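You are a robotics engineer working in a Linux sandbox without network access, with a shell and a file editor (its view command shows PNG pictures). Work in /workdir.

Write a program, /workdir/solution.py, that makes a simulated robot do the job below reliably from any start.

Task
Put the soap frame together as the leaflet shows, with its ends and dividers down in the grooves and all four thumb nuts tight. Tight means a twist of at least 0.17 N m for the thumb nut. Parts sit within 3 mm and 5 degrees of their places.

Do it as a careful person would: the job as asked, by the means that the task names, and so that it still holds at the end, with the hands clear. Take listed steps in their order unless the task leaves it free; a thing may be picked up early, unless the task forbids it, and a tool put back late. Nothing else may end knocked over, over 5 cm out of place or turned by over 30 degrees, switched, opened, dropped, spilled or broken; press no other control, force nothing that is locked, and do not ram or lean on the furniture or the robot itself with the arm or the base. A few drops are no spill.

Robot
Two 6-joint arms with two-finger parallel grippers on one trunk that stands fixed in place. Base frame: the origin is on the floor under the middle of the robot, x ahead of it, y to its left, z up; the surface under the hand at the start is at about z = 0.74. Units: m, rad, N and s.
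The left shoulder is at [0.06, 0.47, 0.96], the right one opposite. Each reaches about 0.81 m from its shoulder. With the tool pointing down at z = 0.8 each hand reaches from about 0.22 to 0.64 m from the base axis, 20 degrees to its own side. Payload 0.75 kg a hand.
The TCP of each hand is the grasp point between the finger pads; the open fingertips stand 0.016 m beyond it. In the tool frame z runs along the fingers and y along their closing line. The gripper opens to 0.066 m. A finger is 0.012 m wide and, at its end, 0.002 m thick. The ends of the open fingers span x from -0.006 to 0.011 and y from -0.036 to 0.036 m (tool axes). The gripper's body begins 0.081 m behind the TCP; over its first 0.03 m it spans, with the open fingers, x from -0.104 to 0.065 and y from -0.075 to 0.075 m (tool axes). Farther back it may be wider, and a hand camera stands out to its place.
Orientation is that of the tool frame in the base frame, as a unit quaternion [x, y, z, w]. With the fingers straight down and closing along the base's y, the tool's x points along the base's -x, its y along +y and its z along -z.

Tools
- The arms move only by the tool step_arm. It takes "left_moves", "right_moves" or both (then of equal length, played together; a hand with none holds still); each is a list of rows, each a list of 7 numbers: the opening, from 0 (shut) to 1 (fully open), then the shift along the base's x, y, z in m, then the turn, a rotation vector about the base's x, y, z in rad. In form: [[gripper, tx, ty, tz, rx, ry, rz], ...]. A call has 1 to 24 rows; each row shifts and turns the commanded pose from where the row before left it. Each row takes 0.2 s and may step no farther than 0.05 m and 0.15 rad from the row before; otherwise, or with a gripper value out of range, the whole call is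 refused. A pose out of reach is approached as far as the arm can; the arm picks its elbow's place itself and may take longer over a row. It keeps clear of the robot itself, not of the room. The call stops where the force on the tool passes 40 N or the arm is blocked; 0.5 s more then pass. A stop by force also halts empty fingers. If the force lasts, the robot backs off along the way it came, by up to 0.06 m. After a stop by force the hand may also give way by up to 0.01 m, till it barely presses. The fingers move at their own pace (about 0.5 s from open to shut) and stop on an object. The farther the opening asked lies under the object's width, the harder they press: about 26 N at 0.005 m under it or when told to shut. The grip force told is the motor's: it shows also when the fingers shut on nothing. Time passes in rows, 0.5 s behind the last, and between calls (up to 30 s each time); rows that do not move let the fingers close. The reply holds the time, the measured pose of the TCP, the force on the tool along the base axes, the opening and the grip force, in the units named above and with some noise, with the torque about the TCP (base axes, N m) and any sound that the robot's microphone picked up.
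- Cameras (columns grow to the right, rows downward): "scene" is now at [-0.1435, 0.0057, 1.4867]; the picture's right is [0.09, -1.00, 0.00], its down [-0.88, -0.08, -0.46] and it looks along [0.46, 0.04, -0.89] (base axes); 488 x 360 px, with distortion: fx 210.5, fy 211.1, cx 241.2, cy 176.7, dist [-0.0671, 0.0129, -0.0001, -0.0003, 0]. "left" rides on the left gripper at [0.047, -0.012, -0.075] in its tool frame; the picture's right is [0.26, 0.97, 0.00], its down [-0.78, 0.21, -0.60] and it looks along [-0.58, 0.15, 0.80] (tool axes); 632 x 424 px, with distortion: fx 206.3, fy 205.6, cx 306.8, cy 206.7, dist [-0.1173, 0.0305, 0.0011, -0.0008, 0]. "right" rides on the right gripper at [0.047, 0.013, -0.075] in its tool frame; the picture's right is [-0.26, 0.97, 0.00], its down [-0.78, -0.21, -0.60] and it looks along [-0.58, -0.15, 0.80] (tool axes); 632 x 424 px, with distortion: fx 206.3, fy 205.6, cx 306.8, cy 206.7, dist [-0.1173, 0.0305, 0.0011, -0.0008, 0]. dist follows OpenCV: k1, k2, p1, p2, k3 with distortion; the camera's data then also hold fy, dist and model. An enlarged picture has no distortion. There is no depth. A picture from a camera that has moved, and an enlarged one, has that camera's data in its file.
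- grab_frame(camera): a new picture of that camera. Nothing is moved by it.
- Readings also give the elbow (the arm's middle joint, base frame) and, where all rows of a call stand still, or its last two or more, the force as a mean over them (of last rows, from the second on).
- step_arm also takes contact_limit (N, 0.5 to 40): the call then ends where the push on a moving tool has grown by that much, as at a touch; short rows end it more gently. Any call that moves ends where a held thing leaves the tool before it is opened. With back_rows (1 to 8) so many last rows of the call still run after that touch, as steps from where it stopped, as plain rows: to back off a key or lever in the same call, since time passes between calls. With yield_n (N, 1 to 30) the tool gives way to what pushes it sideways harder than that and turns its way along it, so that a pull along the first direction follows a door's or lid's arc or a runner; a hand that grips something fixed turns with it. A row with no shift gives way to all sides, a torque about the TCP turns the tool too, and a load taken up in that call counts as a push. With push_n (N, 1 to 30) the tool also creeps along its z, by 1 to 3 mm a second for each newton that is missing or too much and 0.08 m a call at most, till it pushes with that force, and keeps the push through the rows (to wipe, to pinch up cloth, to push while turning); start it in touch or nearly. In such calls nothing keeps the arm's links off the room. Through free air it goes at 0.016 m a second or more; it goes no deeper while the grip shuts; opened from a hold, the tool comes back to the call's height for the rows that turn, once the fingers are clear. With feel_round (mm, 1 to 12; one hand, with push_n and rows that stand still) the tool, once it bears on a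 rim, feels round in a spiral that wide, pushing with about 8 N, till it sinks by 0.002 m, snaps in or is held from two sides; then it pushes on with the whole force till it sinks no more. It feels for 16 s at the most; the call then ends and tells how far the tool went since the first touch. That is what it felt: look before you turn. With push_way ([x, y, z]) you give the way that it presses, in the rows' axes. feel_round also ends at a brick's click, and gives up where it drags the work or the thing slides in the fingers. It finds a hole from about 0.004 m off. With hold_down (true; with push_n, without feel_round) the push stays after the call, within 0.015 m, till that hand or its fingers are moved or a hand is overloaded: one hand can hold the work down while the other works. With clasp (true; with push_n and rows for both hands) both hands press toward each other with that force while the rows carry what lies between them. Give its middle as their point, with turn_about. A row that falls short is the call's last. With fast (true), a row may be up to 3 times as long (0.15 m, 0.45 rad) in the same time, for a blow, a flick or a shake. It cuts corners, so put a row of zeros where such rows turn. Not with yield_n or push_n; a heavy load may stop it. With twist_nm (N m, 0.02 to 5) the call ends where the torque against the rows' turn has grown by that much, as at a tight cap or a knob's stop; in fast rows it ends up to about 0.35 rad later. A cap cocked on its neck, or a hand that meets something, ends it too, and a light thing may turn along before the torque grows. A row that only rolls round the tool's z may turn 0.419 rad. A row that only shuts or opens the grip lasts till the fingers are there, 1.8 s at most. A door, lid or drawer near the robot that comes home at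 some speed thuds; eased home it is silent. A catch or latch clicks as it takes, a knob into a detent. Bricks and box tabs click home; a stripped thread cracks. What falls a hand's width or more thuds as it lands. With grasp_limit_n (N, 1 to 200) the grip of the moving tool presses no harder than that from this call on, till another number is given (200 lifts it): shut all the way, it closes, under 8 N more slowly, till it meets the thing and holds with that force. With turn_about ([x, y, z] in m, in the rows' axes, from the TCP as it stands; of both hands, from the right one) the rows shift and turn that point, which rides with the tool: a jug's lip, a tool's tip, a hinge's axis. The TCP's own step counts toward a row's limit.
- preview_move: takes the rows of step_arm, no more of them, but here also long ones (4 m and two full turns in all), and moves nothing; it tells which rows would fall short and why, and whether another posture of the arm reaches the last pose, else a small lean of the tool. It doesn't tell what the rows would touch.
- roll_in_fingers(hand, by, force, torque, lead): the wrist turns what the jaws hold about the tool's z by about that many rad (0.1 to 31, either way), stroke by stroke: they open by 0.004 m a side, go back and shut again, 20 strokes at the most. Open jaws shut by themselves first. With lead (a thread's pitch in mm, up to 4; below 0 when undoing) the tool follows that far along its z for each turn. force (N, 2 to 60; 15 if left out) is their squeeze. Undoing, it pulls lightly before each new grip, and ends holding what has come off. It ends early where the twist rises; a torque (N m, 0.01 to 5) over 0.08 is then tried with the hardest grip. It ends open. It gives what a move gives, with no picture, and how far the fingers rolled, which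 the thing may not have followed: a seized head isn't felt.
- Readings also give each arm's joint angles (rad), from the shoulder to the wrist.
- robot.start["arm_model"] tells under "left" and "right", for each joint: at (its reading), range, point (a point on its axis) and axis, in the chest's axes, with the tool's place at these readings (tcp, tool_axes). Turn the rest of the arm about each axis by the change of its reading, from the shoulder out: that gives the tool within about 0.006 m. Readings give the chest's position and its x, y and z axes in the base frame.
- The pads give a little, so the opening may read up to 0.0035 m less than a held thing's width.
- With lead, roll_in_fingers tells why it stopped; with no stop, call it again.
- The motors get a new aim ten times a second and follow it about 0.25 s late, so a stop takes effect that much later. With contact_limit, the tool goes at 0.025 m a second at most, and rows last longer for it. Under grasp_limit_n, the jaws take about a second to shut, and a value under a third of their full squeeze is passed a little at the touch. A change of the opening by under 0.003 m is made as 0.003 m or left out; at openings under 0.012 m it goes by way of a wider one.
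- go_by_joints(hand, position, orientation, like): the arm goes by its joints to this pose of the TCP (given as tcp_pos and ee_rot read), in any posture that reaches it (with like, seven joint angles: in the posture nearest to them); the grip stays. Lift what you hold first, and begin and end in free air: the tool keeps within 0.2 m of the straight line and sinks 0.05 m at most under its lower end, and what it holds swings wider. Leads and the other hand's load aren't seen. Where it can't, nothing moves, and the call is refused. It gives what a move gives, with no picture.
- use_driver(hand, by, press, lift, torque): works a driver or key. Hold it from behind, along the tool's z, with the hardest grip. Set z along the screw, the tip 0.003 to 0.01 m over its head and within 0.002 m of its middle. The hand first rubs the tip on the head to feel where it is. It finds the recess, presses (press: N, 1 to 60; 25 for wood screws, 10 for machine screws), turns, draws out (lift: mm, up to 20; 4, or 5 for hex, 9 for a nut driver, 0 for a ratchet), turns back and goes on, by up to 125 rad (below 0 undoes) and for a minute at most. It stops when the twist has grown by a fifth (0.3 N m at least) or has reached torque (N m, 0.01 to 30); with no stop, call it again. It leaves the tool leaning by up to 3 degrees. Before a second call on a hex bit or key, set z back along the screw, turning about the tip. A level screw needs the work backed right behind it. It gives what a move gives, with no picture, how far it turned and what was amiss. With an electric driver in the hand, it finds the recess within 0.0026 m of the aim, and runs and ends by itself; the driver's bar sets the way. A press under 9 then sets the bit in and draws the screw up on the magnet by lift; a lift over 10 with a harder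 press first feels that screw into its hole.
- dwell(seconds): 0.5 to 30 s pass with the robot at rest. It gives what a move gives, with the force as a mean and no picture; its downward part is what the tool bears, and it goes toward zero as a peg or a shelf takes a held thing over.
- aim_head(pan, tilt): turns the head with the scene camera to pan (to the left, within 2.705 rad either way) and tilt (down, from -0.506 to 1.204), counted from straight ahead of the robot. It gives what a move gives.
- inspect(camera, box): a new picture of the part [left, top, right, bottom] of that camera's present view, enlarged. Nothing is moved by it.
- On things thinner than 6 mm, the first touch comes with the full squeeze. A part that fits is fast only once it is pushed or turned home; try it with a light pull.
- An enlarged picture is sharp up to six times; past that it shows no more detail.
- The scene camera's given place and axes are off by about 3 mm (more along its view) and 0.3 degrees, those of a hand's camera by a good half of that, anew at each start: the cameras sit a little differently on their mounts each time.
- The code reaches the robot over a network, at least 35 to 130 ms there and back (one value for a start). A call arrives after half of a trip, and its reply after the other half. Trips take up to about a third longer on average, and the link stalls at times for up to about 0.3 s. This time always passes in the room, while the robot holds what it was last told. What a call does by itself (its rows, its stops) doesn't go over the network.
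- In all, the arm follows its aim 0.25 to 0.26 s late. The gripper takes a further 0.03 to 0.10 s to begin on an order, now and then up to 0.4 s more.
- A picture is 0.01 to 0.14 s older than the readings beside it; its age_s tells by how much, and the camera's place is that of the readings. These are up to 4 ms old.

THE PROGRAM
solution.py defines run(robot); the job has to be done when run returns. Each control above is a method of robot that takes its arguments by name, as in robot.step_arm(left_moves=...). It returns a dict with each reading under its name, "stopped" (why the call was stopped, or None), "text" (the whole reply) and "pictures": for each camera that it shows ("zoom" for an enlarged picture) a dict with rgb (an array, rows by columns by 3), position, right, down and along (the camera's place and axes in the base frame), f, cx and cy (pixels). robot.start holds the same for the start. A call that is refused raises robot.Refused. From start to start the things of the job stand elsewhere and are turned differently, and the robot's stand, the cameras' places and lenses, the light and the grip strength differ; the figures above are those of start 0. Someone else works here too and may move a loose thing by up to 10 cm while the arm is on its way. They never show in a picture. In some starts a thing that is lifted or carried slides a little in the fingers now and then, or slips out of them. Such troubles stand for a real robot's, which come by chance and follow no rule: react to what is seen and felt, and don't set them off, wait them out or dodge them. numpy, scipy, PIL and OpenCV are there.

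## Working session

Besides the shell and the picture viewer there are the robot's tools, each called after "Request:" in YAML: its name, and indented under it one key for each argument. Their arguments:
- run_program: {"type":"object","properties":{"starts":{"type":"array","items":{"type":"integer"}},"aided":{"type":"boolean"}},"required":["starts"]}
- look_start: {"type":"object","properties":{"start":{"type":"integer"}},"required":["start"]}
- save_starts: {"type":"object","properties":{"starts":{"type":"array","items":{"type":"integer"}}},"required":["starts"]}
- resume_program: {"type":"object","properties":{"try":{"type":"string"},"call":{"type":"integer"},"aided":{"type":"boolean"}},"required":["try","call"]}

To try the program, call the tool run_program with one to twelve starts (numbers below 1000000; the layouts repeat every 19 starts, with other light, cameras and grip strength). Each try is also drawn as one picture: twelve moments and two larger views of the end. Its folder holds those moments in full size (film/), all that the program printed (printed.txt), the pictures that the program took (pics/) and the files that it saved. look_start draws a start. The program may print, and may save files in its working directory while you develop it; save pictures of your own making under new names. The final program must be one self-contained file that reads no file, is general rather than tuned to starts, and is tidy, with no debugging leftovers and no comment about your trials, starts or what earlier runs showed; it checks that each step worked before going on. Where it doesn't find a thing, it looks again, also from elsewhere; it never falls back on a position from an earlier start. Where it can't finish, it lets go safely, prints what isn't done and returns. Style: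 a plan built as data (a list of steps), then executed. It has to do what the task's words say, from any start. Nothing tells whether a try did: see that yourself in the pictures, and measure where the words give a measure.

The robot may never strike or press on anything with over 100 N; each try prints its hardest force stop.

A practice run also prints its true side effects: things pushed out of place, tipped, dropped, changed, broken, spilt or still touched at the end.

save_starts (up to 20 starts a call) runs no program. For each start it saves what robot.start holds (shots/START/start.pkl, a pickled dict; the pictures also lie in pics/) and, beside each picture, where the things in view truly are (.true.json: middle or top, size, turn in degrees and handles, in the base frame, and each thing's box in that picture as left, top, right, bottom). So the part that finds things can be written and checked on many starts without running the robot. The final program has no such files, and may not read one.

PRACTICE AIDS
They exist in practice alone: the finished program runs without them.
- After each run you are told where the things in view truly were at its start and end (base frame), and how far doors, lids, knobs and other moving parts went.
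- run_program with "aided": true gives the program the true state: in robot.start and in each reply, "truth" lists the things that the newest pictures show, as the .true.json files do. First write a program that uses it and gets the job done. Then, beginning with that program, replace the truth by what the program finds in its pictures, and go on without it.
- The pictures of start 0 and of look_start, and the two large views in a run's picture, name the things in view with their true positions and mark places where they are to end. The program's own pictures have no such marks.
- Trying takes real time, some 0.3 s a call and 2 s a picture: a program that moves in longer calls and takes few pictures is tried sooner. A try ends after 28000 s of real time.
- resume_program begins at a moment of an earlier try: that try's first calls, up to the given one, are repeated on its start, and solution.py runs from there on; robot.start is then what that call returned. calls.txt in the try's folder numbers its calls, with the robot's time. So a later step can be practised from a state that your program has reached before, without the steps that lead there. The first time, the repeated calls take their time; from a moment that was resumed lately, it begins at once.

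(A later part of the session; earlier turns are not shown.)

```bash
cd /workdir && cat src/d_*.py src/e_*.py src/f_*.py
```

```text
# ---------------------------------------------------------------- searching pictures for parts

# The ways in which each kind of thing can rest, in degrees about its x axis; None is askew.
LAYS = {"board": (0,), "base": (0,), "side": (0, 90, -90, None), "end": (0, 90, None),
        "divider": (0, 90, None), "nut": (0, 45, 90, 180, None)}
rng = np.random.default_rng(0)


class Sighting:
    """A view sorted into tints, beside the tints that the known things would show in it."""

    STRIDE = 2

    def __init__(self, view, known):
        self.view = view
        grid = np.stack(np.meshgrid(*(np.arange(0, n, self.STRIDE) for n in view.size)), -1)
        self.rays, self.size = view.rays(grid), grid.shape[:2]
        self.depth, self.due = np.full(self.size, 9.0), np.full(self.size, ANY)
        self.add(known)
        light = np.log(cv2.GaussianBlur(view.rgb, (3, 3), 0.7)[::self.STRIDE, ::self.STRIDE] + 5)
        chroma = -np.diff(light, axis=2)
        plain = np.isin(self.due, (DARK, LIGHT)) & (norm(chroma, axis=2) < 0.3)
        plain[0, 0] = True
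        red, yellow = np.moveaxis(chroma - np.median(chroma[plain], axis=0), 2, 0)
        grey = np.where(light[..., 1] > np.percentile(light[plain, 1], 88) - 0.33, LIGHT, DARK)
        tests = [yellow > 0.5 + 0.3 * red, (yellow > 0.17) & (red > 0.1), red < -0.25, red > 0.1]
        self.seen = np.select(tests, [BRASS, WOOD, TEAL, ANY], grey)

    def add(self, bodies):
        depth, label = (a.reshape(self.size) for a in cast(self.view.camera.place, self.rays, bodies))
        self.due = np.where(depth < self.depth, TINTS[label // 2], self.due)
        self.depth = np.minimum(depth, self.depth)

    def explained(self, tint):
        return cv2.dilate(np.isin(self.due, (ANY, tint)).astype(np.uint8), np.ones((3, 3))) > 0

    def strays(self, tint):
        """Rays to the pixels of this tint that nothing known explains, and the points behind them."""
        chosen = ((self.seen == tint) & ~self.explained(tint)).ravel()
        return self.rays[chosen], (self.view.camera.place + self.rays * self.depth.reshape(-1, 1))[chosen]

    def evidence(self, points, tint):
        """For each point: 1 if it shows the tint, -1 if it shows bare ground; and if it is in view."""
        pixels = self.view.project(points)
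        cells = (np.clip(pixels, 0, self.view.size - self.STRIDE) / self.STRIDE).round().astype(int)
        at = cells[..., 1], cells[..., 0]
        worth = np.where(self.seen == tint, ~self.explained(tint), np.where(np.isin(self.seen, (DARK, LIGHT)), -1.0, -0.3))
        in_view = self.view.shows(pixels, 0) & (norm(points - self.view.camera.place, axis=-1) < self.depth[at] + 0.015)
        return worth[at] * in_view, in_view


def agreement(sightings, shape, poses):
    """For each pose, the area over which the pictures show the shape's tint, less the rest of it."""
    poses = np.reshape(poses, (-1, 4, 4))
    points = shape.bulk @ poses[:, :3, :3].transpose(0, 2, 1) + poses[:, None, :3, 3]
    worth, in_view = np.sum([s.evidence(points, shape.tint) for s in sightings], axis=0)
    sight = np.einsum("ni,nij->nj", unit(poses[:, :3, 3] - sightings[0].view.camera.place), poses[:, :3, :3])
    faces = 1 / np.ptp(shape.bulk, axis=0)
    return (worth / np.maximum(in_view, 1)).mean(1) * (abs(sight) @ faces) / faces.max()


def guesses(sightings, shape, lay, near, climbers=50):
    """A few unlike poses, best first, in which the shape would explain stray colour that is
    seen before the points for which `near` holds."""
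    askew = lay is None
    rays, behind = map(np.vstack, zip(*(s.strays(shape.tint) for s in sightings)))
    seeds = np.flatnonzero(near(behind))
    if not len(seeds):
        return []
    centred = pose(-shape.bulk.mean(0))
    pool = []
    for seed in rng.choice(seeds, 10 * climbers):
        a, b, c = rng.uniform(-np.pi, np.pi, 3)
        rotation = rot(Z * a) @ (rot(X * b) @ rot(Y * c) if askew else rot(X * lay * DEG))
        bulk = carry(centred, shape.bulk) @ rotation.T
        point = rng.choice(bulk)
        height = point[2] - bulk[:, 2].min() + askew * rng.uniform(0, WALL)
        pool.append(pose(behind[seed] + rays[seed] * height / rays[seed, 2] - point, rotation))
    pool = np.array(pool)
    pool = pool[np.argsort(-agreement(sightings, shape, pool @ centred))[:climbers]]
    for size in 0.5 * 0.75 ** np.arange(11):
        trials = np.repeat(pool, 10, axis=0)
        steps = size * rng.normal(size=(len(trials), 6)) * (1, 1, askew, askew, askew, 1)
        steps[::10] = 0
        trials[:, :3, 3] += steps[:, :3] * shape.radius / 2
        trials[:, :3, :3] = Rotation.from_rotvec(steps[:, 3:]).as_matrix() @ trials[:, :3, :3]
        scores = agreement(sightings, shape, trials @ centred).reshape(-1, 10)
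        pool = trials.reshape(-1, 10, 4, 4)[np.arange(len(pool)), scores.argmax(1)]
    chosen = []
    for at in pool[np.argsort(-scores.max(1))][:(scores.max(1) > 0.6 * abs(scores.max())).sum()]:
        if all(norm(at[:3, 3] - c[:3, 3]) > 0.2 * shape.radius or abs(abs(at) - abs(c)).max() > 0.2 for c in chosen):
            chosen.append(at)
    return [at @ centred for at in chosen[:5]]


def height_over(shape, at, bodies):
    """How far the shape at this pose could sink before it lies on one of the bodies."""
    points = carry(at, shape.wire)
    eye = at[:3, 3] + 4 * Z
    return (cast(eye, unit(points - eye), bodies)[0] - norm(points - eye, axis=1)).min()


# ---------------------------------------------------------------- the arms

JOINTS = [0, 1, 3, 4, 5, 6]
DOWN = np.diag([-1.0, 1.0, -1.0])


def angle_about(axis, a, b):
    """The turn about the axis that takes direction a toward direction b."""
    return np.arctan2(axis @ np.cross(a, b), a @ b - (a @ axis) * (b @ axis))


class Chain:
    """Kinematics of one arm: waist, shoulder, elbow and a wrist whose three axes meet."""

    def __init__(self, start, name):
        model = start["arm_model"][name]
        chest = pose(start["chest position"], Rotation.from_matrix(np.transpose(start["chest axes"])).as_matrix())
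        self.zero = np.array(model["at"])[JOINTS]
        self.limits = np.array(model["range"])[JOINTS]
        self.points = carry(chest, model["point"])[JOINTS]
        self.axes = unit(np.array(model["axis"])[JOINTS]) @ chest[:3, :3].T
        self.tool = chest @ pose(model["tcp"], Rotation.from_matrix(np.transpose(model["tool_axes"])).as_matrix())
        self.shoulder, self.elbow, self.wrist = self.points[[1, 2, 4]]
        self.wrist_in_tool = carry(inv(self.tool), self.wrist)
        self.upper, self.fore = norm(self.elbow - self.shoulder), norm(self.wrist - self.elbow)

    def links(self, q):
        moved = [np.eye(4)]
        for axis, point, turn in zip(self.axes, self.points, q - self.zero):
            r = rot(axis * turn)
            moved.append(moved[-1] @ pose(point - r @ point, r))
        return moved[1:]

    def forward(self, q):
        return self.links(q)[-1] @ self.tool

    def spare(self, tool):
        """How much farther the wrist could get from the shoulder at this tool pose."""
        return self.upper + self.fore - norm(carry(tool, self.wrist_in_tool) - self.shoulder)

    def inverse(self, tool):
        a = self.axes
        to = carry(tool, self.wrist_in_tool) - self.shoulder
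        waist = angle_about(a[0], self.wrist - self.shoulder, to)
        cosine = (to @ to - self.upper ** 2 - self.fore ** 2) / (2 * self.upper * self.fore)
        bend = angle_about(a[2], self.elbow - self.shoulder, self.wrist - self.elbow)
        elbow = np.copysign(np.arccos(np.clip(cosine, -1, 1)), bend) - bend
        bent = self.elbow + rot(a[2] * elbow) @ (self.wrist - self.elbow) - self.shoulder
        shoulder = angle_about(a[1], bent, rot(-a[0] * waist) @ to)
        rest = (rot(a[0] * waist) @ rot(a[1] * shoulder) @ rot(a[2] * elbow)).T @ tool[:3, :3] @ self.tool[:3, :3].T
        forearm, fingers = a[3] * np.sign(a[3] @ (self.wrist - self.elbow)), self.tool[:3, 2]
        bend = angle_about(a[4], forearm, fingers)
        pitch = np.copysign(np.arccos(np.clip(forearm @ rest @ fingers, -1, 1)), bend) - bend
        twist = angle_about(a[3], rot(a[4] * pitch) @ fingers, rest @ fingers)
        rest = (rot(a[3] * twist) @ rot(a[4] * pitch)).T @ rest
        roll = angle_about(a[5], self.tool[:3, 0], rest @ self.tool[:3, 0])
        return wrap(self.zero + (waist, shoulder, elbow, twist, pitch, roll))

    def reaches(self, tool, spare=0.012):
        if not spare < self.spare(tool) < 0.45:
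            return False
        q = self.inverse(tool)
        return q[4] > 0.25 and ((q > self.limits[:, 0] + 0.15) & (q < self.limits[:, 1] - 0.15)).all()

    def effect(self, q, point):
        """Shift of a point of the tool, and its turn, for each radian of each joint."""
        links = self.links(q)
        point = carry(links[-1] @ self.tool, point)
        axes = np.array([link[:3, :3] @ axis for link, axis in zip(links, self.axes)])
        levers = [point - carry(link, on_axis) for link, on_axis in zip(links, self.points)]
        return np.c_[np.cross(axes, levers), axes].T

    def bones(self, q):
        """Where shoulder, elbow and wrist are."""
        links = self.links(q)
        return self.shoulder, carry(links[1], self.elbow), carry(links[2], self.wrist)

    def trail(self, q):
        """Command less angle of each joint, as it is drawn down (row 0) or up (row 1)."""
        shoulder, elbow, wrist = self.bones(q)
        weight = carry(self.forward(q), (0, 0, -0.14))
        reach, fore = (weight - (shoulder, elbow))[:, :2] @ unit((wrist - shoulder)[:2])
        sag = np.array([0, -43 * reach, -35 * fore, 0, 4, 0])
        friction = np.array([2.0, 29 * reach, 22 * fore, 2.8, 3.5, 1.5])
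        return np.array([sag - friction, sag + friction]) / 1000


class Hand(Body):
    """One arm.  Its pose is where the tool truly is: the reading plus the error last seen.

    Weight and friction make each joint trail its command.  A joint that is to move is led by
    that much, as learned on the way; one that is to rest is commanded to the middle of its play.
    """

    def __init__(self, link, name):
        super().__init__("hand")
        self.link, self.name = link, name
        start = link.robot.start
        self.chain = Chain(start, name)
        self.error, self.learned = np.zeros(6), np.zeros((2, 6))
        self.limbs = [Body("limb"), Body("limb")]
        self.take_reading(start)
        self.opening = self.width
        self.rejoin()
        self.eye = Eye(link, name, Body("camera", inv(self.read) @ camera_pose(start["pictures"][name]), self))
        self.pads, self.held = Body("pads", pose(PAD), self), None
        self.rest = pose(self.chain.shoulder * (1, 1.28, 1) + (0.19, 0, 0.09), DOWN)

    def take(self, part):
        """Notes that the fingers have shut on the part, which centres it between them."""
        self.pads.local, self.held = pose(PAD), part
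        part.attach(self.pads)
        part.local = shifted(part.local, -Y * carry(part.local, part.shape.middle)[1])

    def drop(self, onto=None):
        """Notes that the part has left the fingers."""
        self.held.attach(onto)
        self.held = None

    @property
    def grasp(self):
        """The tool's pose in the axes of what it holds."""
        return inv(self.held.pose) @ self.pose

    def heading(self, tool):
        to = carry(tool, self.chain.wrist_in_tool) - self.chain.shoulder
        return rot(Z * np.arctan2(to[1], to[0]))

    def with_error(self, tool, sign):
        shift, turn = sign * self.error.reshape(2, 3) @ self.heading(tool).T
        return pose(tool[:3, 3] + shift, rot(turn) @ tool[:3, :3])

    def reading_at(self, tool):
        """What the motors would read with the tool truly at this pose."""
        guess = self.with_error(tool, -1)
        return guess @ inv(self.with_error(guess, 1)) @ tool

    def pose_at(self, q):
        return self.with_error(self.chain.forward(q), 1)

    def joints_at(self, tool):
        return self.chain.inverse(self.reading_at(tool))

    def reaches(self, tool, spare=0.012):
        return self.chain.reaches(self.with_error(tool, -1), spare)

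    def learn_error(self):
        self.error = (gap(self.read, self.pose).reshape(2, 3) @ self.heading(self.read)).ravel()

    def take_reading(self, reply):
        self.read = pose(reply[self.name + "_tcp_pos"], Rotation.from_quat(reply[self.name + "_ee_rot"]).as_matrix())
        self.q = self.chain.inverse(self.read)
        self.pose = self.with_error(self.read, 1)
        self.width, self.twist = reply[self.name + "_width"], reply[self.name + "_wrist_torque"][2]
        self.shape = gripper_shape(round(self.width / MM))
        bones = self.chain.bones(self.q)
        for limb, a, b in zip(self.limbs, bones, bones[1:]):
            across, along = self.heading(self.read)[:, 1], unit(b - a)
            limb.pose = pose(a, np.c_[np.cross(across, along), across, along])

    def rejoin(self):
        """Takes up the command again after the robot has moved it by itself."""
        self.aim = self.chain.forward(self.q + self.trail(self.q).mean(0))

    def trail(self, q):
        return self.chain.trail(q) + self.learned

    def send(self, aims, turn_per_row=0.145, **options):
        rows = []
        for aim in aims:
            step, self.aim = gap(self.aim, aim), aim
            n = int(max(norm(step[:3]) / 0.048, norm(step[3:]) / turn_per_row)) + 1
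            rows += [[float(v) for v in (np.clip(self.opening / FULL_OPENING, 0, 1), *step / n)]] * n
        for first in range(0, len(rows), 24):
            reply = self.link.call("step_arm", **{self.name + "_moves": rows[first:first + 24]}, **options)
            if reply["stopped"]:
                self.rejoin()
                raise Setback(f"the {self.name} arm was stopped: {reply['stopped']}")

    def follow(self, path, free=True, rest=0, **options):
        """Draws the joints along the path; `free` says that nothing will be touched."""
        anchor, way, aims = self.q, np.zeros(6), []
        far = abs(path[-1] - self.q)[:3].max() > 0.15
        if far:
            self.learned[:] = 0.5 * (self.learned + self.learned.mean(0))
        for q in path:
            going = abs(q - anchor) > 0.0004
            way, anchor = np.where(going, np.sign(q - anchor), way), np.where(going, q, anchor)
            down, up = self.trail(q)
            aims.append(self.chain.forward(q + (up + down) / 2 + way * (up - down) / 2))
        self.send(aims + aims[-1:] * rest, **options)
        self.link.note("follow", self.name, path[-1], way, self.q, self.learned, free)  # DEV
        if free:
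            short = np.clip(path[-1] - self.q, -0.04, 0.04) * abs(way)
            gain = np.where(abs(short) > 0.006, 0.85, 0.5)
            self.learned += gain * short * np.where([way < 0, way > 0], 1, 0.8 if far else 0.3)
            self.learned[0] = np.minimum(self.learned[0], self.learned[1] + np.ptp(self.chain.trail(self.q), axis=0))

    def line(self, q, goal, pace):
        """Joint angles along the straight line from q to the goal, `pace` metres apart."""
        here = self.chain.forward(q)
        step = gap(here, self.reading_at(goal))
        n = int(max(norm(step[:3]) / pace, norm(step[3:]) / (4 * pace))) + 1
        return [self.chain.inverse(pose(here[:3, 3] + t * step[:3], rot(t * step[3:]) @ here[:3, :3]))
                for t in np.arange(1, n + 1) / n]

    def swing(self, q, goal):
        """Joint angles from q to the goal with all joints turning evenly, eased at both ends."""
        turn = self.joints_at(goal) - q
        poses = [self.chain.forward(q + t * turn) for t in np.linspace(0, 1, 5)]
        steps = np.array([gap(a, b) for a, b in zip(poses, poses[1:])])
        n = int(4 * max(norm(steps[:, :3], axis=1).max() / 0.04, norm(steps[:, 3:], axis=1).max() / 0.135)) + 1
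        return [q + t * turn for t in (*(np.arange(n) + 0.5) / n, 1)]

    def move(self, goal, pace=0.02, **options):
        self.follow(self.line(self.q, goal, pace), **options)

    def settle(self, goal, slack, point=(0, 0, 0), tries=8, hover=0.0):
        """Creeps on till the tool's `point` is within `slack` (base axes) of where the goal has it.
        With `hover` it stays that much higher, where the shoulder alone will lower it to the goal."""
        tip = pose(point)
        for attempt in range(tries):
            miss, effect = gap(self.pose @ tip, goal @ tip), self.chain.effect(self.q, point)
            if hover:
                lowering = np.eye(6) - np.outer(effect[:, 1] / effect[2, 1] - np.eye(6)[2], np.eye(6)[2])
                miss, effect = lowering @ miss + hover * np.eye(6)[2], lowering @ effect
            if abs(miss / slack).max() < 1 + 0.1 * attempt:
                return
            self.follow([self.q + easiest_step(effect / slack[:, None], miss / slack)])

    def sink(self, depth, point=(0, 0, 0), free=False):
        """Lowers the tool by the shoulder alone, which leaves its aim undisturbed."""
        turn = -depth / self.chain.effect(self.q, point)[2, 1] * np.eye(6)[1]
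        self.follow([self.q + turn / 2, self.q + turn], free=free)

    def roll(self, angle, per_row=0.41, **options):
        """Turns the tool about its own z, which is the way to tighten a nut."""
        turns = np.linspace(0, angle, int(abs(angle) / per_row) + 2)[1:]
        self.send([self.aim @ level((0, 0, 0), turn) for turn in turns], per_row, **options)

    def mean_twist(self):
        twists = [self.twist]
        for _ in range(2):
            self.link.call("dwell", seconds=0.5)
            twists.append(self.twist)
        return np.mean(twists)

    def grip(self, opening, **options):
        self.opening = opening
        self.send([self.aim], **options)

    def relax(self):
        """Stops pressing on whatever the tool touches."""
        self.follow([self.q], free=False)


def easiest_step(effect, miss):
    """The joint step that best removes the miss; each joint that moves adds some scatter."""
    options = []
    for chosen in itertools.product((0, 1), repeat=6):
        used = effect * chosen
        step = np.linalg.solve(used.T @ used + 100 * np.eye(6), used.T @ miss) * chosen
        options.append((norm(effect @ step - miss) ** 2 + (0.0006 * norm(used)) ** 2 + 1e6 * (not any(chosen)), step))
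    return min(options, key=lambda option: option[0])[1]


class Setback(Exception):
    """A step did not go as it should."""


class Link:
    """The robot's calls, with both hands kept up to date from the replies."""

    def __init__(self, robot):
        self.robot = robot
        self.log = []  # DEV
        self.n = 0  # DEV
        self.hands = [Hand(self, name) for name in ("left", "right")]

    def note(self, *what):  # DEV
        self.log.append((self.n, *[np.copy(w) if isinstance(w, np.ndarray) else w for w in what]))  # DEV

    def call(self, name, **arguments):
        reply = getattr(self.robot, name)(**arguments)
        self.n += 1  # DEV
        self.last = reply  # DEV
        self.note("call", name, arguments, {k: v for k, v in reply.items() if k != "pictures"})  # DEV
        if "left_tcp_pos" in reply:
            self.reading = {k: v for k, v in reply.items() if k != "pictures"}  # DEV
            for hand in self.hands:
                hand.take_reading(reply)
        return reply


class Eye:
    """One of the cameras."""

    def __init__(self, link, name, camera):
        self.link, self.name, self.camera = link, name, camera
        self.lens = View(link.robot.start["pictures"][name], camera)

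    def wide(self):
        return View(self.link.call("grab_frame", camera=self.name)["pictures"][self.name], self.camera)

    def zoom(self, points, most=6.5):
        """An enlarged view that holds the points."""
        size = self.lens.size
        pixels = np.clip(self.lens.project(np.reshape(points, (-1, 3))), 0, size)
        half = size / 2 * np.clip(1.1 * (np.ptp(pixels, axis=0) / size).max(), 1 / most, 0.6)
        middle = np.clip((pixels.min(0) + pixels.max(0)) / 2, half, size - half)
        box = [int(round(v)) for v in (*(middle - half), *(middle + half))]
        return View(self.link.call("inspect", camera=self.name, box=box)["pictures"]["zoom"], self.camera)
```

```bash
cd /workdir && cat src/g_*.py src/h_*.py
```

```text
# ---------------------------------------------------------------- what is where

Verdict = collections.namedtuple("Verdict", "merit share pose")


class Scene:
    """The things on the table, as far as they have been found."""

    def __init__(self, robot_bodies):
        self.robot, self.fixed = robot_bodies, [Body("table"), Body("trunk"), *robot_bodies]
        self.board, self.leaflet, self.base = Body("board"), Body("leaflet"), Body("base")
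        self.parts = [Body(kind, level((x, y, 0), np.pi / 2), self.board) for kind, x, y in RACK]
        self.parts += [Body(kind) for kind in 2 * ["side"] + 4 * ["nut"]]
        self.kit = [self.board, Body("rack", parent=self.board), self.base, *self.parts]
        self.lost = {b for b in (self.leaflet, *self.kit) if b.parent is None}

    def things(self, *but):
        """What has been found of the kit, without `but` and what rides on it."""
        return [b for b in self.kit if not any(map(b.rides_on, (*self.lost, *but)))]

    def scenery(self, *but):
        return self.things(*but) + [b for b in (self.leaflet, *self.fixed) if b not in (*self.lost, *but)]

    def with_riders(self, body):
        return [body] + [b for b in self.kit if b.parent is body and b not in self.lost]

    def near_board(self, points):
        if self.board in self.lost:
            return norm(points[:, :2], axis=1) < 0.8
        return (abs(carry(inv(self.board.pose), points)) < BOARD / 2 + 0.2).all(1)

    def judge(self, body, at, loose, sightings):
        """Fits the body from this pose on, and tells how well the pictures then bear it out."""
        body.pose, group = at, self.with_riders(body)
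        views = [s.view for s in sightings if s.view.shows(s.view.project(carry(at, body.shape.bulk))).any()]
        fit = Fit(views, group, self.scenery(body) + group, {body: loose})
        if 0.4 < fit.share() < 0.9:
            fit = Fit(views, group, self.scenery(body) + group, {body: loose})
        colour = agreement(sightings, body.shape, body.pose)[0]
        share = fit.share() * (fit.matches() > 12 and colour > 0)
        return Verdict(abs(colour) ** 0.5 * share ** 3, share, body.pose)

    def find(self, body, sightings):
        """Searches the pictures for a lost thing, in one way of resting after the other."""
        ground = [b for b in self.scenery(body) if b.kind in ("table", "board", "base")]
        eye, best = sightings[0].view.camera.place, Verdict(0.05, 0, None)
        doubt = 3 + 30 * body.shape.radius, 1 + 0.3 / body.shape.radius
        for lay in 2 * LAYS[body.kind]:
            for guess in guesses(sightings, body.shape, lay, self.near_board):
                for at in (guess, guess @ HALF_TURN)[:1 + (body.kind in ("side", "board"))]:
                    if lay is not None:
                        sight = at[:3, 3] - eye
                        at = shifted(at, -sight / sight[2] * height_over(body.shape, at, ground))
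                    verdict = self.judge(body, at, spread(*doubt) if lay is None else sliding(at, *doubt), sightings)
                    if verdict.merit > best.merit * (1 if lay == 0 else 1.2):
                        best = verdict
            if best.share > 0.85:
                break
        self.dev = best  # DEV
        if best.share > 0.6:
            body.pose = best.pose
            self.mark_found(body, sightings)

    def mark_found(self, body, sightings):
        self.lost.discard(body)
        for sighting in sightings:
            sighting.add(self.with_riders(body))

    def find_leaflet(self, views):
        """It stands somewhere behind the board and faces it."""
        best, loose = Verdict(0, 0, None), {self.leaflet: spread([16, 16, 0], [0, 0, 6])}
        for along, behind in itertools.product(np.arange(-0.24, 0.25, 0.04), (0.3, 0.34)):
            self.leaflet.pose = self.board.pose @ pose((along, behind, -BOARD[2]))
            fit = Fit(views, [self.leaflet], self.scenery() + [self.leaflet], loose)
            if fit.share() * fit.matches() > best.merit:
                best = Verdict(fit.share() * fit.matches(), fit.share(), self.leaflet.pose)
        self.dev = best  # DEV
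        if best.share > 0.4:
            self.leaflet.pose = best.pose
            self.lost.discard(self.leaflet)

    def find_furniture(self, views):
        """Finds the board, and levels the camera by it."""
        self.find(self.board, [Sighting(view, self.scenery()) for view in views])
        if self.board in self.lost:
            raise Setback("the work board is not to be seen")
        loose = {self.board: sliding(self.board.pose, 8, 1), views[0].camera: spread(4, 0.3)}
        Fit(views, self.things(), self.scenery(), loose)

    def update(self, views):
        """Confirms each loose thing where it was last seen, and searches for the others."""
        loose = [b for b in (self.base, *self.parts) if b.parent in (None, self.board)]
        for body in (b for b in loose if b not in self.lost):
            fit = Fit(views, self.with_riders(body), self.scenery(), {body: sliding(body.pose, 3, 1.5)})
            if fit.share() < 0.65 and fit.count() > 8:
                fit.undo()
                body.attach(None)
                self.lost.add(body)
        sightings = [Sighting(view, self.scenery()) for view in views] if self.lost else []
        for body in (b for b in loose if b in self.lost):
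            self.find(body, sightings)


# ---------------------------------------------------------------- choosing grasps and routes

Choice = collections.namedtuple("Choice", "cost action arguments")
NO_WAY = Choice(np.inf, None, ())
DETOUR = 6.0
NUT_GRIP = 0.023

# Turns after which a part still stands the same way, and those that stand it on its head.
ALIKE = {"side": [np.eye(4)], "end": [np.eye(4), HALF_TURN], "divider": [np.eye(4), HALF_TURN],
         "nut": [level((0, 0, 0), yaw * DEG) for yaw in range(0, 360, 15)]}
UPENDED = pose(Z * WALL, DOWN)


def cheapest(choices):
    return min(choices, key=lambda choice: choice.cost, default=NO_WAY)


@functools.lru_cache(maxsize=None)
def grasps_of(kind):
    """Tool poses in the part's axes: by its faces from above, and by its edges if it lies flat."""
    if kind == "nut":
        return [pose(Z * 0.0115, DOWN @ rot(Y * tilt * DEG)) @ pose(-PAD - Z * 0.002) for tilt in range(-90, 91, 10)]
    places = (0, -0.023, 0.023, -0.07, 0.07) if kind == "side" else (0, -0.01, 0.01, -0.019, 0.019, -0.028, 0.028)
    grasps = [pose((x, 0, WALL - 0.012), DOWN @ rot(Y * tilt * DEG)) @ pose(-PAD)
              for x in places for tilt in range(-72, 73, 12) if abs(tilt) < 40 or abs(x) > 0.02 and x * tilt > 0]
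    tips = pose((-PAD[0], 0, min(THICK[kind] / 2 - MM, 4 * MM) - FINGERTIP[0] * MM))
    grasps += [pose((x, 0, WALL / 2), rot(X * sign * np.pi / 2) @ rot(Y * tilt * DEG)) @ tips
               for x in (0, -0.023, 0.023) for sign in (-1, 1) for tilt in (0, -20, 20)]
    return grasps + [HALF_TURN @ grasp for grasp in grasps if kind == "side"]


def span(kind, grasp):
    """The part's width between the fingers."""
    return THICK[kind] if abs(grasp[2, 1]) < 0.7 else SHAPES[kind].high[2]


def opening_for(kind, grasp):
    return min(span(kind, grasp) + 0.022, FULL_OPENING)


def roomy_gripper(opening):
    return gripper_shape(round(opening / MM), 0.006)


def stance_cost(hand, tool, opening, obstacles, lift=0.04):
    """How awkward it is for the hand to work at this pose and to rise from it."""
    top = shifted(tool, Z * lift)
    if not (hand.reaches(top, 0.004) and hand.reaches(tool)):
        return np.inf
    gripper, ground = roomy_gripper(opening), [b for b in obstacles if b.kind in ("board", "table")]
    room = clearance(gripper, tool, [b for b in obstacles if b not in ground], 0.02)
    if room < MM or clearance(gripper, tool, ground, MM) < MM / 2:
        return np.inf
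    q = hand.joints_at(tool)
    terms = (np.arccos(np.clip(-tool[2, 2], -1, 1)) / 0.55, 0.008 / room, 0.03 / hand.chain.spare(hand.reading_at(tool)),
             0.3 / (np.pi - abs(q[5])), 0.5 / q[4], q[3] / 1.2)
    return sum(term ** 2 for term in terms)


def upright_over(hand, point):
    """The tool pose that points straight down at the point, with the wrist in the middle of its roll."""
    tool = pose(point, DOWN)
    return pose(point, hand.heading(tool) @ DOWN)


def can_turn_nut(hand, point, obstacles, spare):
    tool = upright_over(hand, point + Z * NUT_GRIP)
    sweep = (tool @ level((0, 0, 0), roll) for roll in np.arange(-3, 3, 0.5))
    return hand.reaches(tool, spare) and all(clearance(roomy_gripper(0.046), at, obstacles, 0.006) > 0.005 for at in sweep)


def better_place(hands, scene, seats):
    """The least slide of the base after which a hand can turn a nut at each of these seats."""
    base, robot = scene.base, [body for hand in hands for body in (hand, *hand.limbs)]
    around = [b for b in scene.scenery(base, *robot) if b.kind not in ("board", "table")]
    sides = [b for b in scene.with_riders(base) if b.kind == "side"]

    def serves(at, spare):
        return all(any(can_turn_nut(hand, carry(at, seat.local[:3, 3]), around, spare) for hand in hands) for seat in seats)

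    if serves(base.pose, 0.016):
        return Choice(0, None, ())
    shifts = np.arange(-0.2, 0.21, 0.02)
    slides = np.array(list(itertools.product(shifts, shifts, [0], [0], [0], np.arange(-60, 61, 10) * DEG)))
    for slide in sorted(slides, key=lambda s: norm(s * (1, 1, 0, 0, 0, 0.15))):
        goal = nudged(base.pose, slide)
        on_board = (abs(carry(inv(scene.board.pose) @ goal, base.shape.corners))[:, :2] < BOARD[:2] / 2 + 0.01).all()
        way = [nudged(base.pose, slide * share) for share in (1, 0.75, 0.5, 0.25)]
        if not (on_board and serves(goal, 0.03) and all(clearance(base.shape, at, around, 0.01) > 0.004 for at in way)):
            continue
        grips = itertools.product(hands, sides, grasps_of("side"))
        best = cheapest(Choice(sum(stance_cost(hand, at @ side.local @ grasp, 0.04, around) for at in (base.pose, goal)),
                               "slide_base", (hand, side, grasp, goal))
                        for hand, side, grasp in grips if grasp[2, 2] < -0.8 and abs(carry(grasp, PAD)[0]) < MM)
        if best.cost < np.inf:
            return best
    return NO_WAY


class Router:
    """Chooses how a part gets to a seat: straight, from hand to hand, or by way of the board."""

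    def __init__(self, hands, scene, seat):
        self.hands, self.scene, self.seat, self.kind = hands, scene, seat, seat.kind
        self.obstacles = scene.scenery(*(body for hand in hands for body in (hand, *hand.limbs)))
        self.tables = {}

    def other(self, hand):
        return self.hands[hand is self.hands[0]]

    def stance(self, hand, at, grasp, lift=0.04, but=None):
        lever = abs(carry(grasp, PAD)[0]) / (0.02 if self.kind == "side" else 0.04)
        obstacles = [b for b in self.obstacles if b is not but]
        return lever ** 2 + stance_cost(hand, at @ grasp, opening_for(self.kind, grasp), obstacles, lift)

    def seating(self, hand, grasp):
        return cheapest(Choice(self.stance(hand, self.seat.pose @ turn, grasp, self.seat.gates[0] + 0.025),
                               "insert", (hand, self.seat, turn)) for turn in ALIKE[self.kind])

    def meeting(self, grasps):
        """A pose of the part in the air at which both hands can have their grasps on it."""
        left, right = (grasps[hand] for hand in self.hands)
        gripper = Body("gripper", right)
        gripper.shape = roomy_gripper(opening_for(self.kind, right))
        if not -0.9 < left[:3, 2] @ right[:3, 2] < 0.75:
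            return None
        if clearance(roomy_gripper(opening_for(self.kind, left)), left, [gripper], 0.008) < 0.008:
            return None
        up, leftward = unit(-left[:3, 2] - right[:3, 2]), unit(right[:3, 2] - left[:3, 2])
        between = pose((left[:3, 3] + right[:3, 3]) / 2, np.c_[np.cross(leftward, up), leftward, up])
        for roll, yaw, height in itertools.product((0, -30, 30, -60, 60, -90), (0, -25, 25), (0.95, 1.03)):
            at = pose((0.36, 0, height), rot(Z * yaw * DEG) @ rot(Y * roll * DEG)) @ inv(between)
            if all(hand.reaches(at @ grasps[hand] @ pose(-Z * back), 0.03) for hand in self.hands for back in (0, 0.07)):
                shapes = [(SHAPES[self.kind], at)] + [(gripper.shape, at @ grasp) for grasp in (left, right)]
                if all(clearance(*placed, self.obstacles) > 0.025 for placed in shapes):
                    return at
        return None

    def passing(self, hand, grasp, passes):
        taker = self.other(hand)
        for cost, onward in self.table(taker, passes - 1):
            for turn in ALIKE[self.kind]:
                at = self.meeting({hand: grasp, taker: turn @ onward})
                if at is not None:
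                    return Choice(DETOUR + cost, "hand_over", (hand, taker, turn @ onward, at))
        return NO_WAY

    def spots(self):
        """Free places on the board, well apart, that both arms get to most easily."""
        grid = itertools.product(np.arange(-0.39, 0.4, 0.015), np.arange(-0.145, 0.15, 0.015), [0])
        points, chosen = carry(self.scene.board.pose, list(grid)), []
        others = [b for b in self.obstacles if b.kind not in ("board", "table")]
        for point in sorted(points, key=lambda p: max(norm(p - hand.chain.shoulder) for hand in self.hands)):
            if len(chosen) < 3 and point[0] > 0.28 and all(norm(point - c) > 0.06 for c in chosen):
                if clearance(SHAPES["nut"], pose(point), others) > 0.024:
                    chosen.append(point)
        return chosen

    def setting_down(self, hand, grasp):
        """Stands a nut where either hand can take it anew; from a lean it rights itself."""
        options = []
        for rank, spot in enumerate(self.spots):
            for lean, turn in itertools.product((0, -15, 15), ALIKE["nut"][::2]):
                at = pose(spot + Z * COLLAR_R * abs(np.sin(lean * DEG))) @ turn @ pose(rotation=rot(Y * lean * DEG))
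                options.append(Choice(2 * DETOUR + 2 * rank + abs(lean) / 2 + self.stance(hand, at, grasp), "set_down", (hand, at)))
        return cheapest(options)

    def onward(self, hand, grasp, passes):
        """The best next action for a hand that holds the part so."""
        best = self.seating(hand, grasp)
        if passes and best.cost > DETOUR:
            best = cheapest([best, self.setting_down(hand, grasp) if self.kind == "nut" else self.passing(hand, grasp, passes)])
        return best

    def table(self, hand, passes):
        """The grasps from which this hand gets the part to the seat, cheapest first."""
        if (hand, passes) not in self.tables:
            rows = [(self.onward(hand, grasp, passes).cost, grasp) for grasp in grasps_of(self.kind)]
            self.tables[hand, passes] = sorted((row for row in rows if row[0] < np.inf), key=lambda row: row[0])
        return self.tables[hand, passes]

    def fetching(self, parts):
        """The best way to pick up one of these parts."""
        picks = []
        for part, hand, grasp in itertools.product(parts, self.hands, grasps_of(self.kind)):
            turns = ALIKE[self.kind]
            if self.kind != "nut" and part.pose[2, 2] < 0.7:
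                turns = turns + [UPENDED @ turn for turn in turns]
            picks.append(cheapest(Choice(self.stance(hand, part.pose @ turn, grasp, but=part), "pick", (hand, part, turn, grasp))
                                  for turn in turns))
        picks, best = sorted(picks, key=lambda pick: pick.cost), NO_WAY
        for passes in range(3):
            for cost, action, (hand, part, turn, grasp) in (pick for pick in picks if pick.cost < np.inf):
                if cost + passes * (DETOUR + 1) < best.cost and (passes < 2 or best is NO_WAY):
                    best = cheapest([best, Choice(cost + self.onward(hand, grasp, passes).cost, action, (hand, part, turn, grasp))])
        return best

    def next_action(self):
        for hand in (h for h in self.hands if h.held):
            best = self.onward(hand, hand.grasp, 1)
            return best if best.cost < np.inf else self.onward(hand, hand.grasp, 2)
        return self.fetching([b for b in self.scene.things(self.scene.base) if b.kind == self.kind])


class Seat(Body):
    """Where on the base a part belongs.  Its gates are the heights at which the part can catch:
    the top of the grooves, the tips of the studs, and the shanks under their threads."""

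    def __init__(self, kind, x, y, yaw, base):
        height = BASE[2] + WALL * (kind == "nut")
        super().__init__(kind, level((x, y, height), yaw * DEG), base)
        self.gates = [WALL] if kind in GROOVES else [top - height for top in (STUD_TOP, SHANK_TOP) if top > height]
        self.home, self.part = self.local, None

    def follow(self, sides):
        """Lays a plate's seat midway between its two grooves, which shift with the sides' play."""
        floors = [np.r_[carry(inv(side.home), self.home[:3, 3])[0], SIDE_THICK / 2 - GROOVE_DEPTH, 0] for side in sides]
        a, b = (carry(inv(self.home) @ side.local, floor) for side, floor in zip(sides, floors))
        self.local = self.home @ level((a + b) * (0.5, 0.5, 0), (b - a)[1] / (b - a)[0])

    def heights(self, part):
        """How high the part's two lower ends stand over the seat."""
        reach = part.shape.high[0] * (self.kind != "nut")
        return carry(inv(self.pose) @ part.pose, [(-reach, 0, 0), (reach, 0, 0)])[:, 2]

    def nearest_turn(self, part):
        return min(ALIKE[self.kind], key=lambda turn: norm(offset(self.pose @ turn, part.pose)[3:]))

    def lines_up(self, part):
        miss = offset(self.pose @ self.nearest_turn(part), part.pose)
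        return norm(miss[:2]) < 0.003 and norm(miss[3:]) < (15 if self.kind == "nut" else 5) * DEG

    def bears(self, part):
        return self.lines_up(part) and -0.003 < self.heights(part).max() < 0.002 + THREAD_START * (self.kind == "nut")

    def accept(self, part):
        height = np.clip(self.heights(part)[0], 0, THREAD_START) * (self.kind == "nut")
        self.part, part.home = part, self.local @ self.nearest_turn(part)
        part.parent, part.local = self.parent, shifted(part.home, Z * height)
```

```bash
cd /workdir && cat src/i_*.py src/j_*.py
```

```text
# ---------------------------------------------------------------- looking and moving about

IN_FINGERS = spread([2.5, 0.6, 2.5], [0.8, 3, 0.8])
PLAY = {"side": spread([0.6, 0.6, 0], [0, 0, 0.25]), "end": spread([0.8, 0.7, 0], [0.4, 0, 0.7]),
        "divider": spread([0.8, 0.7, 0], [0.7, 0, 0.7]), "nut": spread([0, 0, 4], 0)}
# The share of a part's edges that a good fit finds; a nut's knurl hides more of them.
CLEARLY = {"side": 0.8, "end": 0.8, "divider": 0.8, "nut": 0.62}


def surroundings(part):
    return carry(part.pose, part.shape.corners)[:, None] + 0.012 * np.vstack([np.eye(3), -np.eye(3)])


class Bench:
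    """The robot at its table: it looks around and gets its hands from place to place."""

    def __init__(self, robot):
        self.link = Link(robot)
        self.hands = self.link.hands
        self.head = Eye(self.link, "scene", Body("camera", camera_pose(robot.start["pictures"]["scene"])))
        self.scene = Scene([body for hand in self.hands for body in (hand, *hand.limbs)])
        for hand in self.hands:
            tips = Body("fingertips", parent=hand)
            fit = Fit([hand.eye.lens], [tips], [tips], {hand.eye.camera: spread(2.2, 0.1)})
            if fit.share() < 0.7:
                fit.undo()

    def fit(self, views, loose, bodies=None, least=0.6):
        """A fit that reaches out farther if it must; None, with nothing moved, if it fails."""
        for reach in (1, 2, 4):
            fit = Fit(views, bodies or self.scene.things(), self.scene.scenery(), {b: reach * s for b, s in loose.items()})
            self.last_fit = fit  # DEV
            if fit.share() > least + 0.15 / reach and fit.matches() > 12:
                return fit
            fit.undo()
        return None

    def find_in_fingers(self, hand, views, doubt):
        """Fits what the hand holds; if it is not near its last place, in every way it can have swung."""
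        pads, last, best = hand.pads, hand.pads.local, None
        swings = [(0, doubt)] + [(swing * DEG, 2) for swing in sorted(range(-72, 73, 12), key=abs)] + [(0, 5)]
        for swing, reach in swings:
            pads.local = last @ pose(rotation=rot(Y * swing))
            fit = Fit(views, [hand.held], self.scene.scenery(), {pads: IN_FINGERS * (reach, 1, reach, 1, reach, 1)})
            self.last_fit = fit  # DEV
            verdict = Verdict(fit.share() ** 3 * fit.matches(), fit.share(), pads.local)
            if best is None or verdict.merit > 1.3 * best.merit:
                best = verdict
            if best.share > CLEARLY[hand.held.kind]:
                break
        seen = best.share > CLEARLY[hand.held.kind] - 0.2
        pads.local = best.pose if seen else last
        return seen

    def look(self, hand, views=(), doubt=1.0, loose=None):
        """Finds where the hand, what it holds, the frame and the `loose` things truly are."""
        scene, views, loose = self.scene, [hand.eye.wide(), *views], dict(loose or {})
        self.fit(views[:1], {hand: doubt * spread(3, 1.2)}, scene.things(*self.hands), least=0.45)
        if scene.base not in loose:
            self.fit(views, {scene.base: sliding(scene.base.pose, 1, 0.4)}, scene.with_riders(scene.base))
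        for frame, amount in loose.items():
            riders = [b for b in scene.things() if b.rides_on(frame)]
            if not self.fit(views, {frame: amount}, riders, least=0.5):
                draw(self.last_fit, f"bad{self.link.n}.jpg")  # DEV
                raise Setback(f"the {riders[0].kind} is not seen where it was thought to be")
        if hand.held and not self.find_in_fingers(hand, views, doubt):
            draw(self.last_fit, f"bad{self.link.n}.jpg")  # DEV
            raise Setback(f"the {hand.held.kind} is not seen in the {hand.name} fingers")
        settled = {scene.base: sliding(scene.base.pose, 0.5, 0.2), hand: spread(1.5, 0.5)}
        settled.update({part: PLAY[part.kind] for part in scene.things() if part.home is not None})
        settled.update({holder.pads: IN_FINGERS / 2 for holder in self.hands if holder.held})
        settled.update({frame: amount / 2 for frame, amount in loose.items()})
        fit = Fit(views, scene.things(), scene.scenery(), settled, wide=False)
        self.dev_look(hand, fit, loose)  # DEV
        for body in scene.things():
            if body.parent is None and fit.count(body) > 30 and fit.share(body) < 0.3:
                raise Setback(f"the {body.kind} is no longer seen where it was")
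        if fit.share() < 0.55:
            raise Setback(f"the {hand.name} camera shows other things than expected")
        hand.learn_error()
        return fit

    def close_up(self, hand, part):
        """Enlarged views of a part from the hand and from the head."""
        return [hand.eye.zoom(surroundings(part)), self.head.zoom(surroundings(part))]

    def raised(self, hand, tool, height, inward=0.0):
        """The tool pose lifted to this height at least, and drawn in as far as the arm needs."""
        toward = unit((hand.chain.shoulder - tool[:3, 3]) * (1, 1, 0))
        for pull in np.arange(inward, 0.2, 0.01):
            lifted = shifted(tool, Z * max(height - tool[2, 3], 0) + toward * pull)
            if hand.reaches(lifted):
                return lifted
        return shifted(tool, Z * max(height - tool[2, 3], 0))

    def room(self, hand, q, obstacles):
        tool = hand.pose_at(q)
        room = clearance(hand.shape, tool, obstacles)
        return clearance(hand.held.shape, tool @ inv(hand.grasp), obstacles, room) if hand.held else room

    def travel(self, hand, goal):
        """Swings the hand to the goal, by way of higher and nearer poses if things are in the way."""
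        obstacles, ways = self.scene.scenery(hand, *hand.limbs), []
        enough = min(0.025, *(0.7 * self.room(hand, q, obstacles) for q in (hand.q, hand.joints_at(goal))))
        for height, inward in ((0, 0), (0.95, 0), (1.02, 0), (0.97, 0.1), (1.08, 0.1)):
            stops = [self.raised(hand, at, height, inward) for at in (hand.pose, goal) if at[2, 3] < height or inward]
            legs = []
            for stop in (*stops, goal):
                legs.append(hand.swing(legs[-1][-1] if legs else hand.q, stop))
            ways.append((min(self.room(hand, q, obstacles) for leg in legs for q in leg), legs))
            if ways[-1][0] >= enough:
                break
        room, legs = max(ways, key=lambda way: way[0])
        if room < min(enough, 0.004):
            raise Setback(f"the {hand.name} hand has no free way")
        for leg in legs:
            hand.follow(leg)

    def park(self, *hands):
        for hand in hands:
            if norm(hand.place - hand.rest[:3, 3]) > 0.05:
                self.travel(hand, hand.rest)

    def make_way(self, hand):
        self.park(*(other for other in self.hands if other is not hand))

    def rise(self, hand, height):
        """Goes straight up, slowly at first."""
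        hand.move(shifted(hand.pose, Z * 0.028), pace=0.008, free=False)
        hand.move(self.raised(hand, hand.pose, hand.place[2] + height - 0.028))

    def let_go(self, hand, onto=None):
        opening = opening_for(hand.held.kind, hand.grasp)
        hand.relax()
        hand.drop(onto)
        hand.grip(opening)

    def table_views(self):
        """Enlarged views from the head that cover what the arms can reach."""
        tile = np.array(list(itertools.product((-0.14, 0.14), (-0.2, 0.2), [BOARD_Z])))
        return [self.head.zoom(tile + (x, y, 0)) for x in (0.3, 0.58) for y in (0.52, 0.13, -0.26)]

    def survey(self):
        """Gets the arms out of sight and finds everything on the table."""
        scene = self.scene
        self.park(*self.hands)
        views = self.table_views()
        first = scene.board in scene.lost
        if first:
            scene.find_furniture(views)
        if scene.leaflet in scene.lost:
            behind = itertools.product((-0.36, 0.36), (0.2, 0.38), (0, 0.25))
            scene.find_leaflet([self.head.zoom(carry(scene.board.pose, list(behind)))])
        scene.update(views)
        if first:
            loose = {b: sliding(b.pose, 4, 1) for b in scene.things() if b.parent is None}
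            Fit(views, scene.things(), scene.scenery(), {**loose, self.head.camera: spread(3, 0.3)}, wide=False)
            self.find_hands()
        self.dev_survey(views)  # DEV

    def find_hands(self):
        """Takes a first measure of each arm's error from the picture that it took at the start."""
        for hand in self.hands:
            hand.take_reading(self.link.robot.start)
            if self.fit([hand.eye.lens], {hand: spread(6, 3)}, least=0.45):
                hand.learn_error()
            print(hand.name, "error", show(hand.error), round(self.last_fit.share(), 2))  # DEV
        self.link.call("dwell", seconds=0.5)


# ---------------------------------------------------------------- putting parts in their seats

# How well a part is lined up before it is lowered, in the base's axes.
AIM = {"side": spread([0.3, 0.3, 1.5], [0.5, 0.5, 0.15]), "end": spread([0.3, 0.3, 1.5], [0.7, 0.7, 0.4]),
       "divider": spread([0.3, 0.3, 1.5], [0.7, 0.7, 0.4]), "nut": spread([0.35, 0.35, 1.5], [1.2, 1.2, 6])}
HOVER = 0.004


class Fitter(Bench):
    """The handling of parts; Router chooses among these actions."""

    def shut(self, hand, kind, grasp):
        hand.grip(0)
        hand.send([hand.aim])
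        if not -0.0036 < hand.width - span(kind, grasp) < 0.004 or hand.width < 0.0012:
            width = hand.width
            hand.grip(opening_for(kind, grasp))
            raise Setback(f"the {hand.name} fingers shut to {width / MM:.1f} mm, which does not fit the {kind}")

    def seize(self, hand, part, grasp):
        """Closes in on a part, looking twice on the way, and shuts the fingers on it."""
        self.make_way(hand)
        hand.opening = opening_for(part.kind, grasp)
        for back in (0.08, 0.035):
            self.travel(hand, self.raised(hand, part.pose @ grasp @ pose(-Z * back), 0))
            if part.home is not None:
                self.look(hand, (), back / 0.06)
            elif part.kind != "nut" and abs(part.pose[2, :3]).max() > 0.9999:
                self.look(hand, (), back / 0.06, {part: sliding(part.pose, 2, 1)})
            else:
                amount = spread(2.5, [4, 4, 4 * (part.kind != "nut")])
                self.look(hand, self.close_up(hand, part), back / 0.06, {part: amount})
        hand.move(part.pose @ grasp, pace=0.008)
        hand.settle(part.pose @ grasp, spread([0.9, 0.9, 1.2], 1), PAD, tries=4)
        self.shut(hand, part.kind, grasp)

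    def pick(self, hand, part, turn, grasp):
        part.attach(None)
        part.pose = part.pose @ turn
        self.seize(hand, part, grasp)
        hand.take(part)
        self.rise(hand, 0.1)

    def slide_base(self, hand, side, grasp, goal):
        """Draws the frame over the board by one of its sides."""
        base = self.scene.base
        self.seize(hand, side, grasp)
        held = inv(hand.pose) @ base.pose
        hand.move(goal @ inv(held), pace=0.005, free=False)
        hand.move(shifted(hand.pose, -0.003 * (goal @ side.home)[:3, 1]), free=False)
        hand.relax()
        base.pose = level((*(hand.pose @ held)[:2, 3], BOARD_Z), yaw_of(hand.pose @ held))
        hand.grip(opening_for("side", grasp))
        self.rise(hand, 0.06)
        self.look(hand, self.close_up(hand, base), 1, {base: sliding(base.pose, 5, 3)})
        print(self.link.n, " slid, off by", show(offset(goal, base.pose)))  # DEV

    def hand_over(self, giver, taker, grasp, at):
        part = giver.held
        self.make_way(giver)
        self.travel(giver, at @ giver.grasp)
        self.look(giver, [self.head.zoom(carry(part.pose, part.shape.corners))])
        taker.opening = opening_for(part.kind, grasp)
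        for back in (0.07, 0.03):
            self.travel(taker, part.pose @ grasp @ pose(-Z * back))
            self.look(taker, (), back / 0.06, {giver: spread(1.5, 0.4), giver.pads: IN_FINGERS / 3})
        taker.move(part.pose @ grasp, pace=0.008)
        taker.settle(part.pose @ grasp, spread(1, 1), PAD, tries=4)
        self.shut(taker, part.kind, grasp)
        self.let_go(giver)
        taker.take(part)
        giver.move(giver.pose @ pose(-Z * 0.06))

    def set_down(self, hand, at):
        part = hand.held
        self.make_way(hand)
        self.travel(hand, shifted(at @ hand.grasp, Z * 0.03))
        self.look(hand, self.close_up(hand, part))
        hand.move(shifted(at @ hand.grasp, Z * 0.006), pace=0.008)
        hand.sink(part.place[2] - at[2, 3] + MM, inv(hand.grasp)[:3, 3])
        self.let_go(hand)
        part.pose = pose((*part.place[:2], BOARD_Z))
        hand.move(self.raised(hand, hand.pose @ pose(-Z * 0.05), 0), pace=0.012)

    def aim_over(self, hand, seat, turn, height):
        return seat.pose @ pose(Z * height) @ turn @ hand.grasp

    def look_at_seat(self, hand, seat, doubt):
        self.look(hand, self.close_up(hand, hand.held), doubt)
        if seat.kind in GROOVES:
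            seat.follow([b for b in self.scene.with_riders(self.scene.base) if b.kind == "side"])

    def insert(self, hand, seat, turn):
        part = hand.held
        self.make_way(hand)
        self.travel(hand, self.aim_over(hand, seat, turn, seat.gates[0] + 0.025))
        self.look_at_seat(hand, seat, 1)
        for gate in seat.gates:
            self.pass_gate(hand, seat, turn, gate)
        if part.kind != "nut":
            self.lower(hand, seat, turn)
        self.let_go(hand)
        self.rise(hand, 0.05)
        part.pose = seat.pose @ turn @ pose(Z * THREAD_START * (part.kind == "nut"))
        self.look(hand, self.close_up(hand, part), 0.6, {part: spread([0.8, 0.8, 2], [1, 1, 0.5])})
        print(self.link.n, " left at", show(offset(seat.pose @ turn, part.pose)))  # DEV
        if not seat.bears(part):
            raise Setback(f"the {part.kind} is not down in its seat")
        seat.accept(part)

    def pass_gate(self, hand, seat, turn, gate):
        """Lines the part up just over a gate and sinks it past; where it catches, tries again."""
        part = hand.held
        for attempt in range(8):
            hand.move(self.aim_over(hand, seat, turn, gate + HOVER), pace=0.008, free=gate == seat.gates[0])
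            self.look_at_seat(hand, seat, 0.4)
            probe, foot = pose(rng.normal(size=3) * (1, 1, 0) * 0.1 * MM * attempt), inv(hand.grasp)[:3, 3]
            n = self.link.n  # DEV
            hand.settle(self.aim_over(hand, seat, probe @ turn, gate), AIM[part.kind], foot, hover=HOVER)
            before = show(offset(seat.pose @ turn, part.pose))  # DEV
            hand.sink(seat.heights(part).mean() - gate + 0.005, foot)
            print(self.link.n, " settled in", self.link.n - n - 1, before, "sunk", show(offset(seat.pose @ turn, part.pose)))  # DEV
            if seat.heights(part).mean() < gate - 0.002:
                self.look_at_seat(hand, seat, 0.6)
                print(self.link.n, " seen", show(offset(seat.pose @ turn, part.pose)))  # DEV
                if seat.heights(part).max() < gate - 0.0018 and seat.lines_up(part):
                    return
            print(self.link.n, " CAUGHT")  # DEV
            hand.sink(seat.heights(part).min() - gate - HOVER, foot)
        raise Setback(f"the {part.kind} does not enter its seat")

    def lower(self, hand, seat, turn):
        """Slides a part down to the base.  A side is left at the outer end of its play, which
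        makes room for the plates."""
        part, stalls = hand.held, 0
        while (height := seat.heights(part).mean()) > 0.0012:
            if stalls > 2:
                raise Setback(f"the {part.kind} sticks on its way down")
            outward = pose(-Y * 0.7 * MM * (part.kind == "side" and height < 0.03))
            aim = self.aim_over(hand, seat, outward @ turn, max(height - 0.016, 0.003) if height > 0.007 else -0.0015)
            hand.move(aim, pace=0.006, free=False)
            print(self.link.n, "  down", show(offset(seat.pose @ turn, part.pose)))  # DEV
            if seat.heights(part).mean() > max(height - 0.008, 0.7 * height) or not seat.lines_up(part):
                stalls += 1
                hand.relax()
                self.look_at_seat(hand, seat, 0.6)

    def carry_out(self, choice):
        self.dev_action(choice)  # DEV
        getattr(self, choice.action)(*choice.arguments)
```

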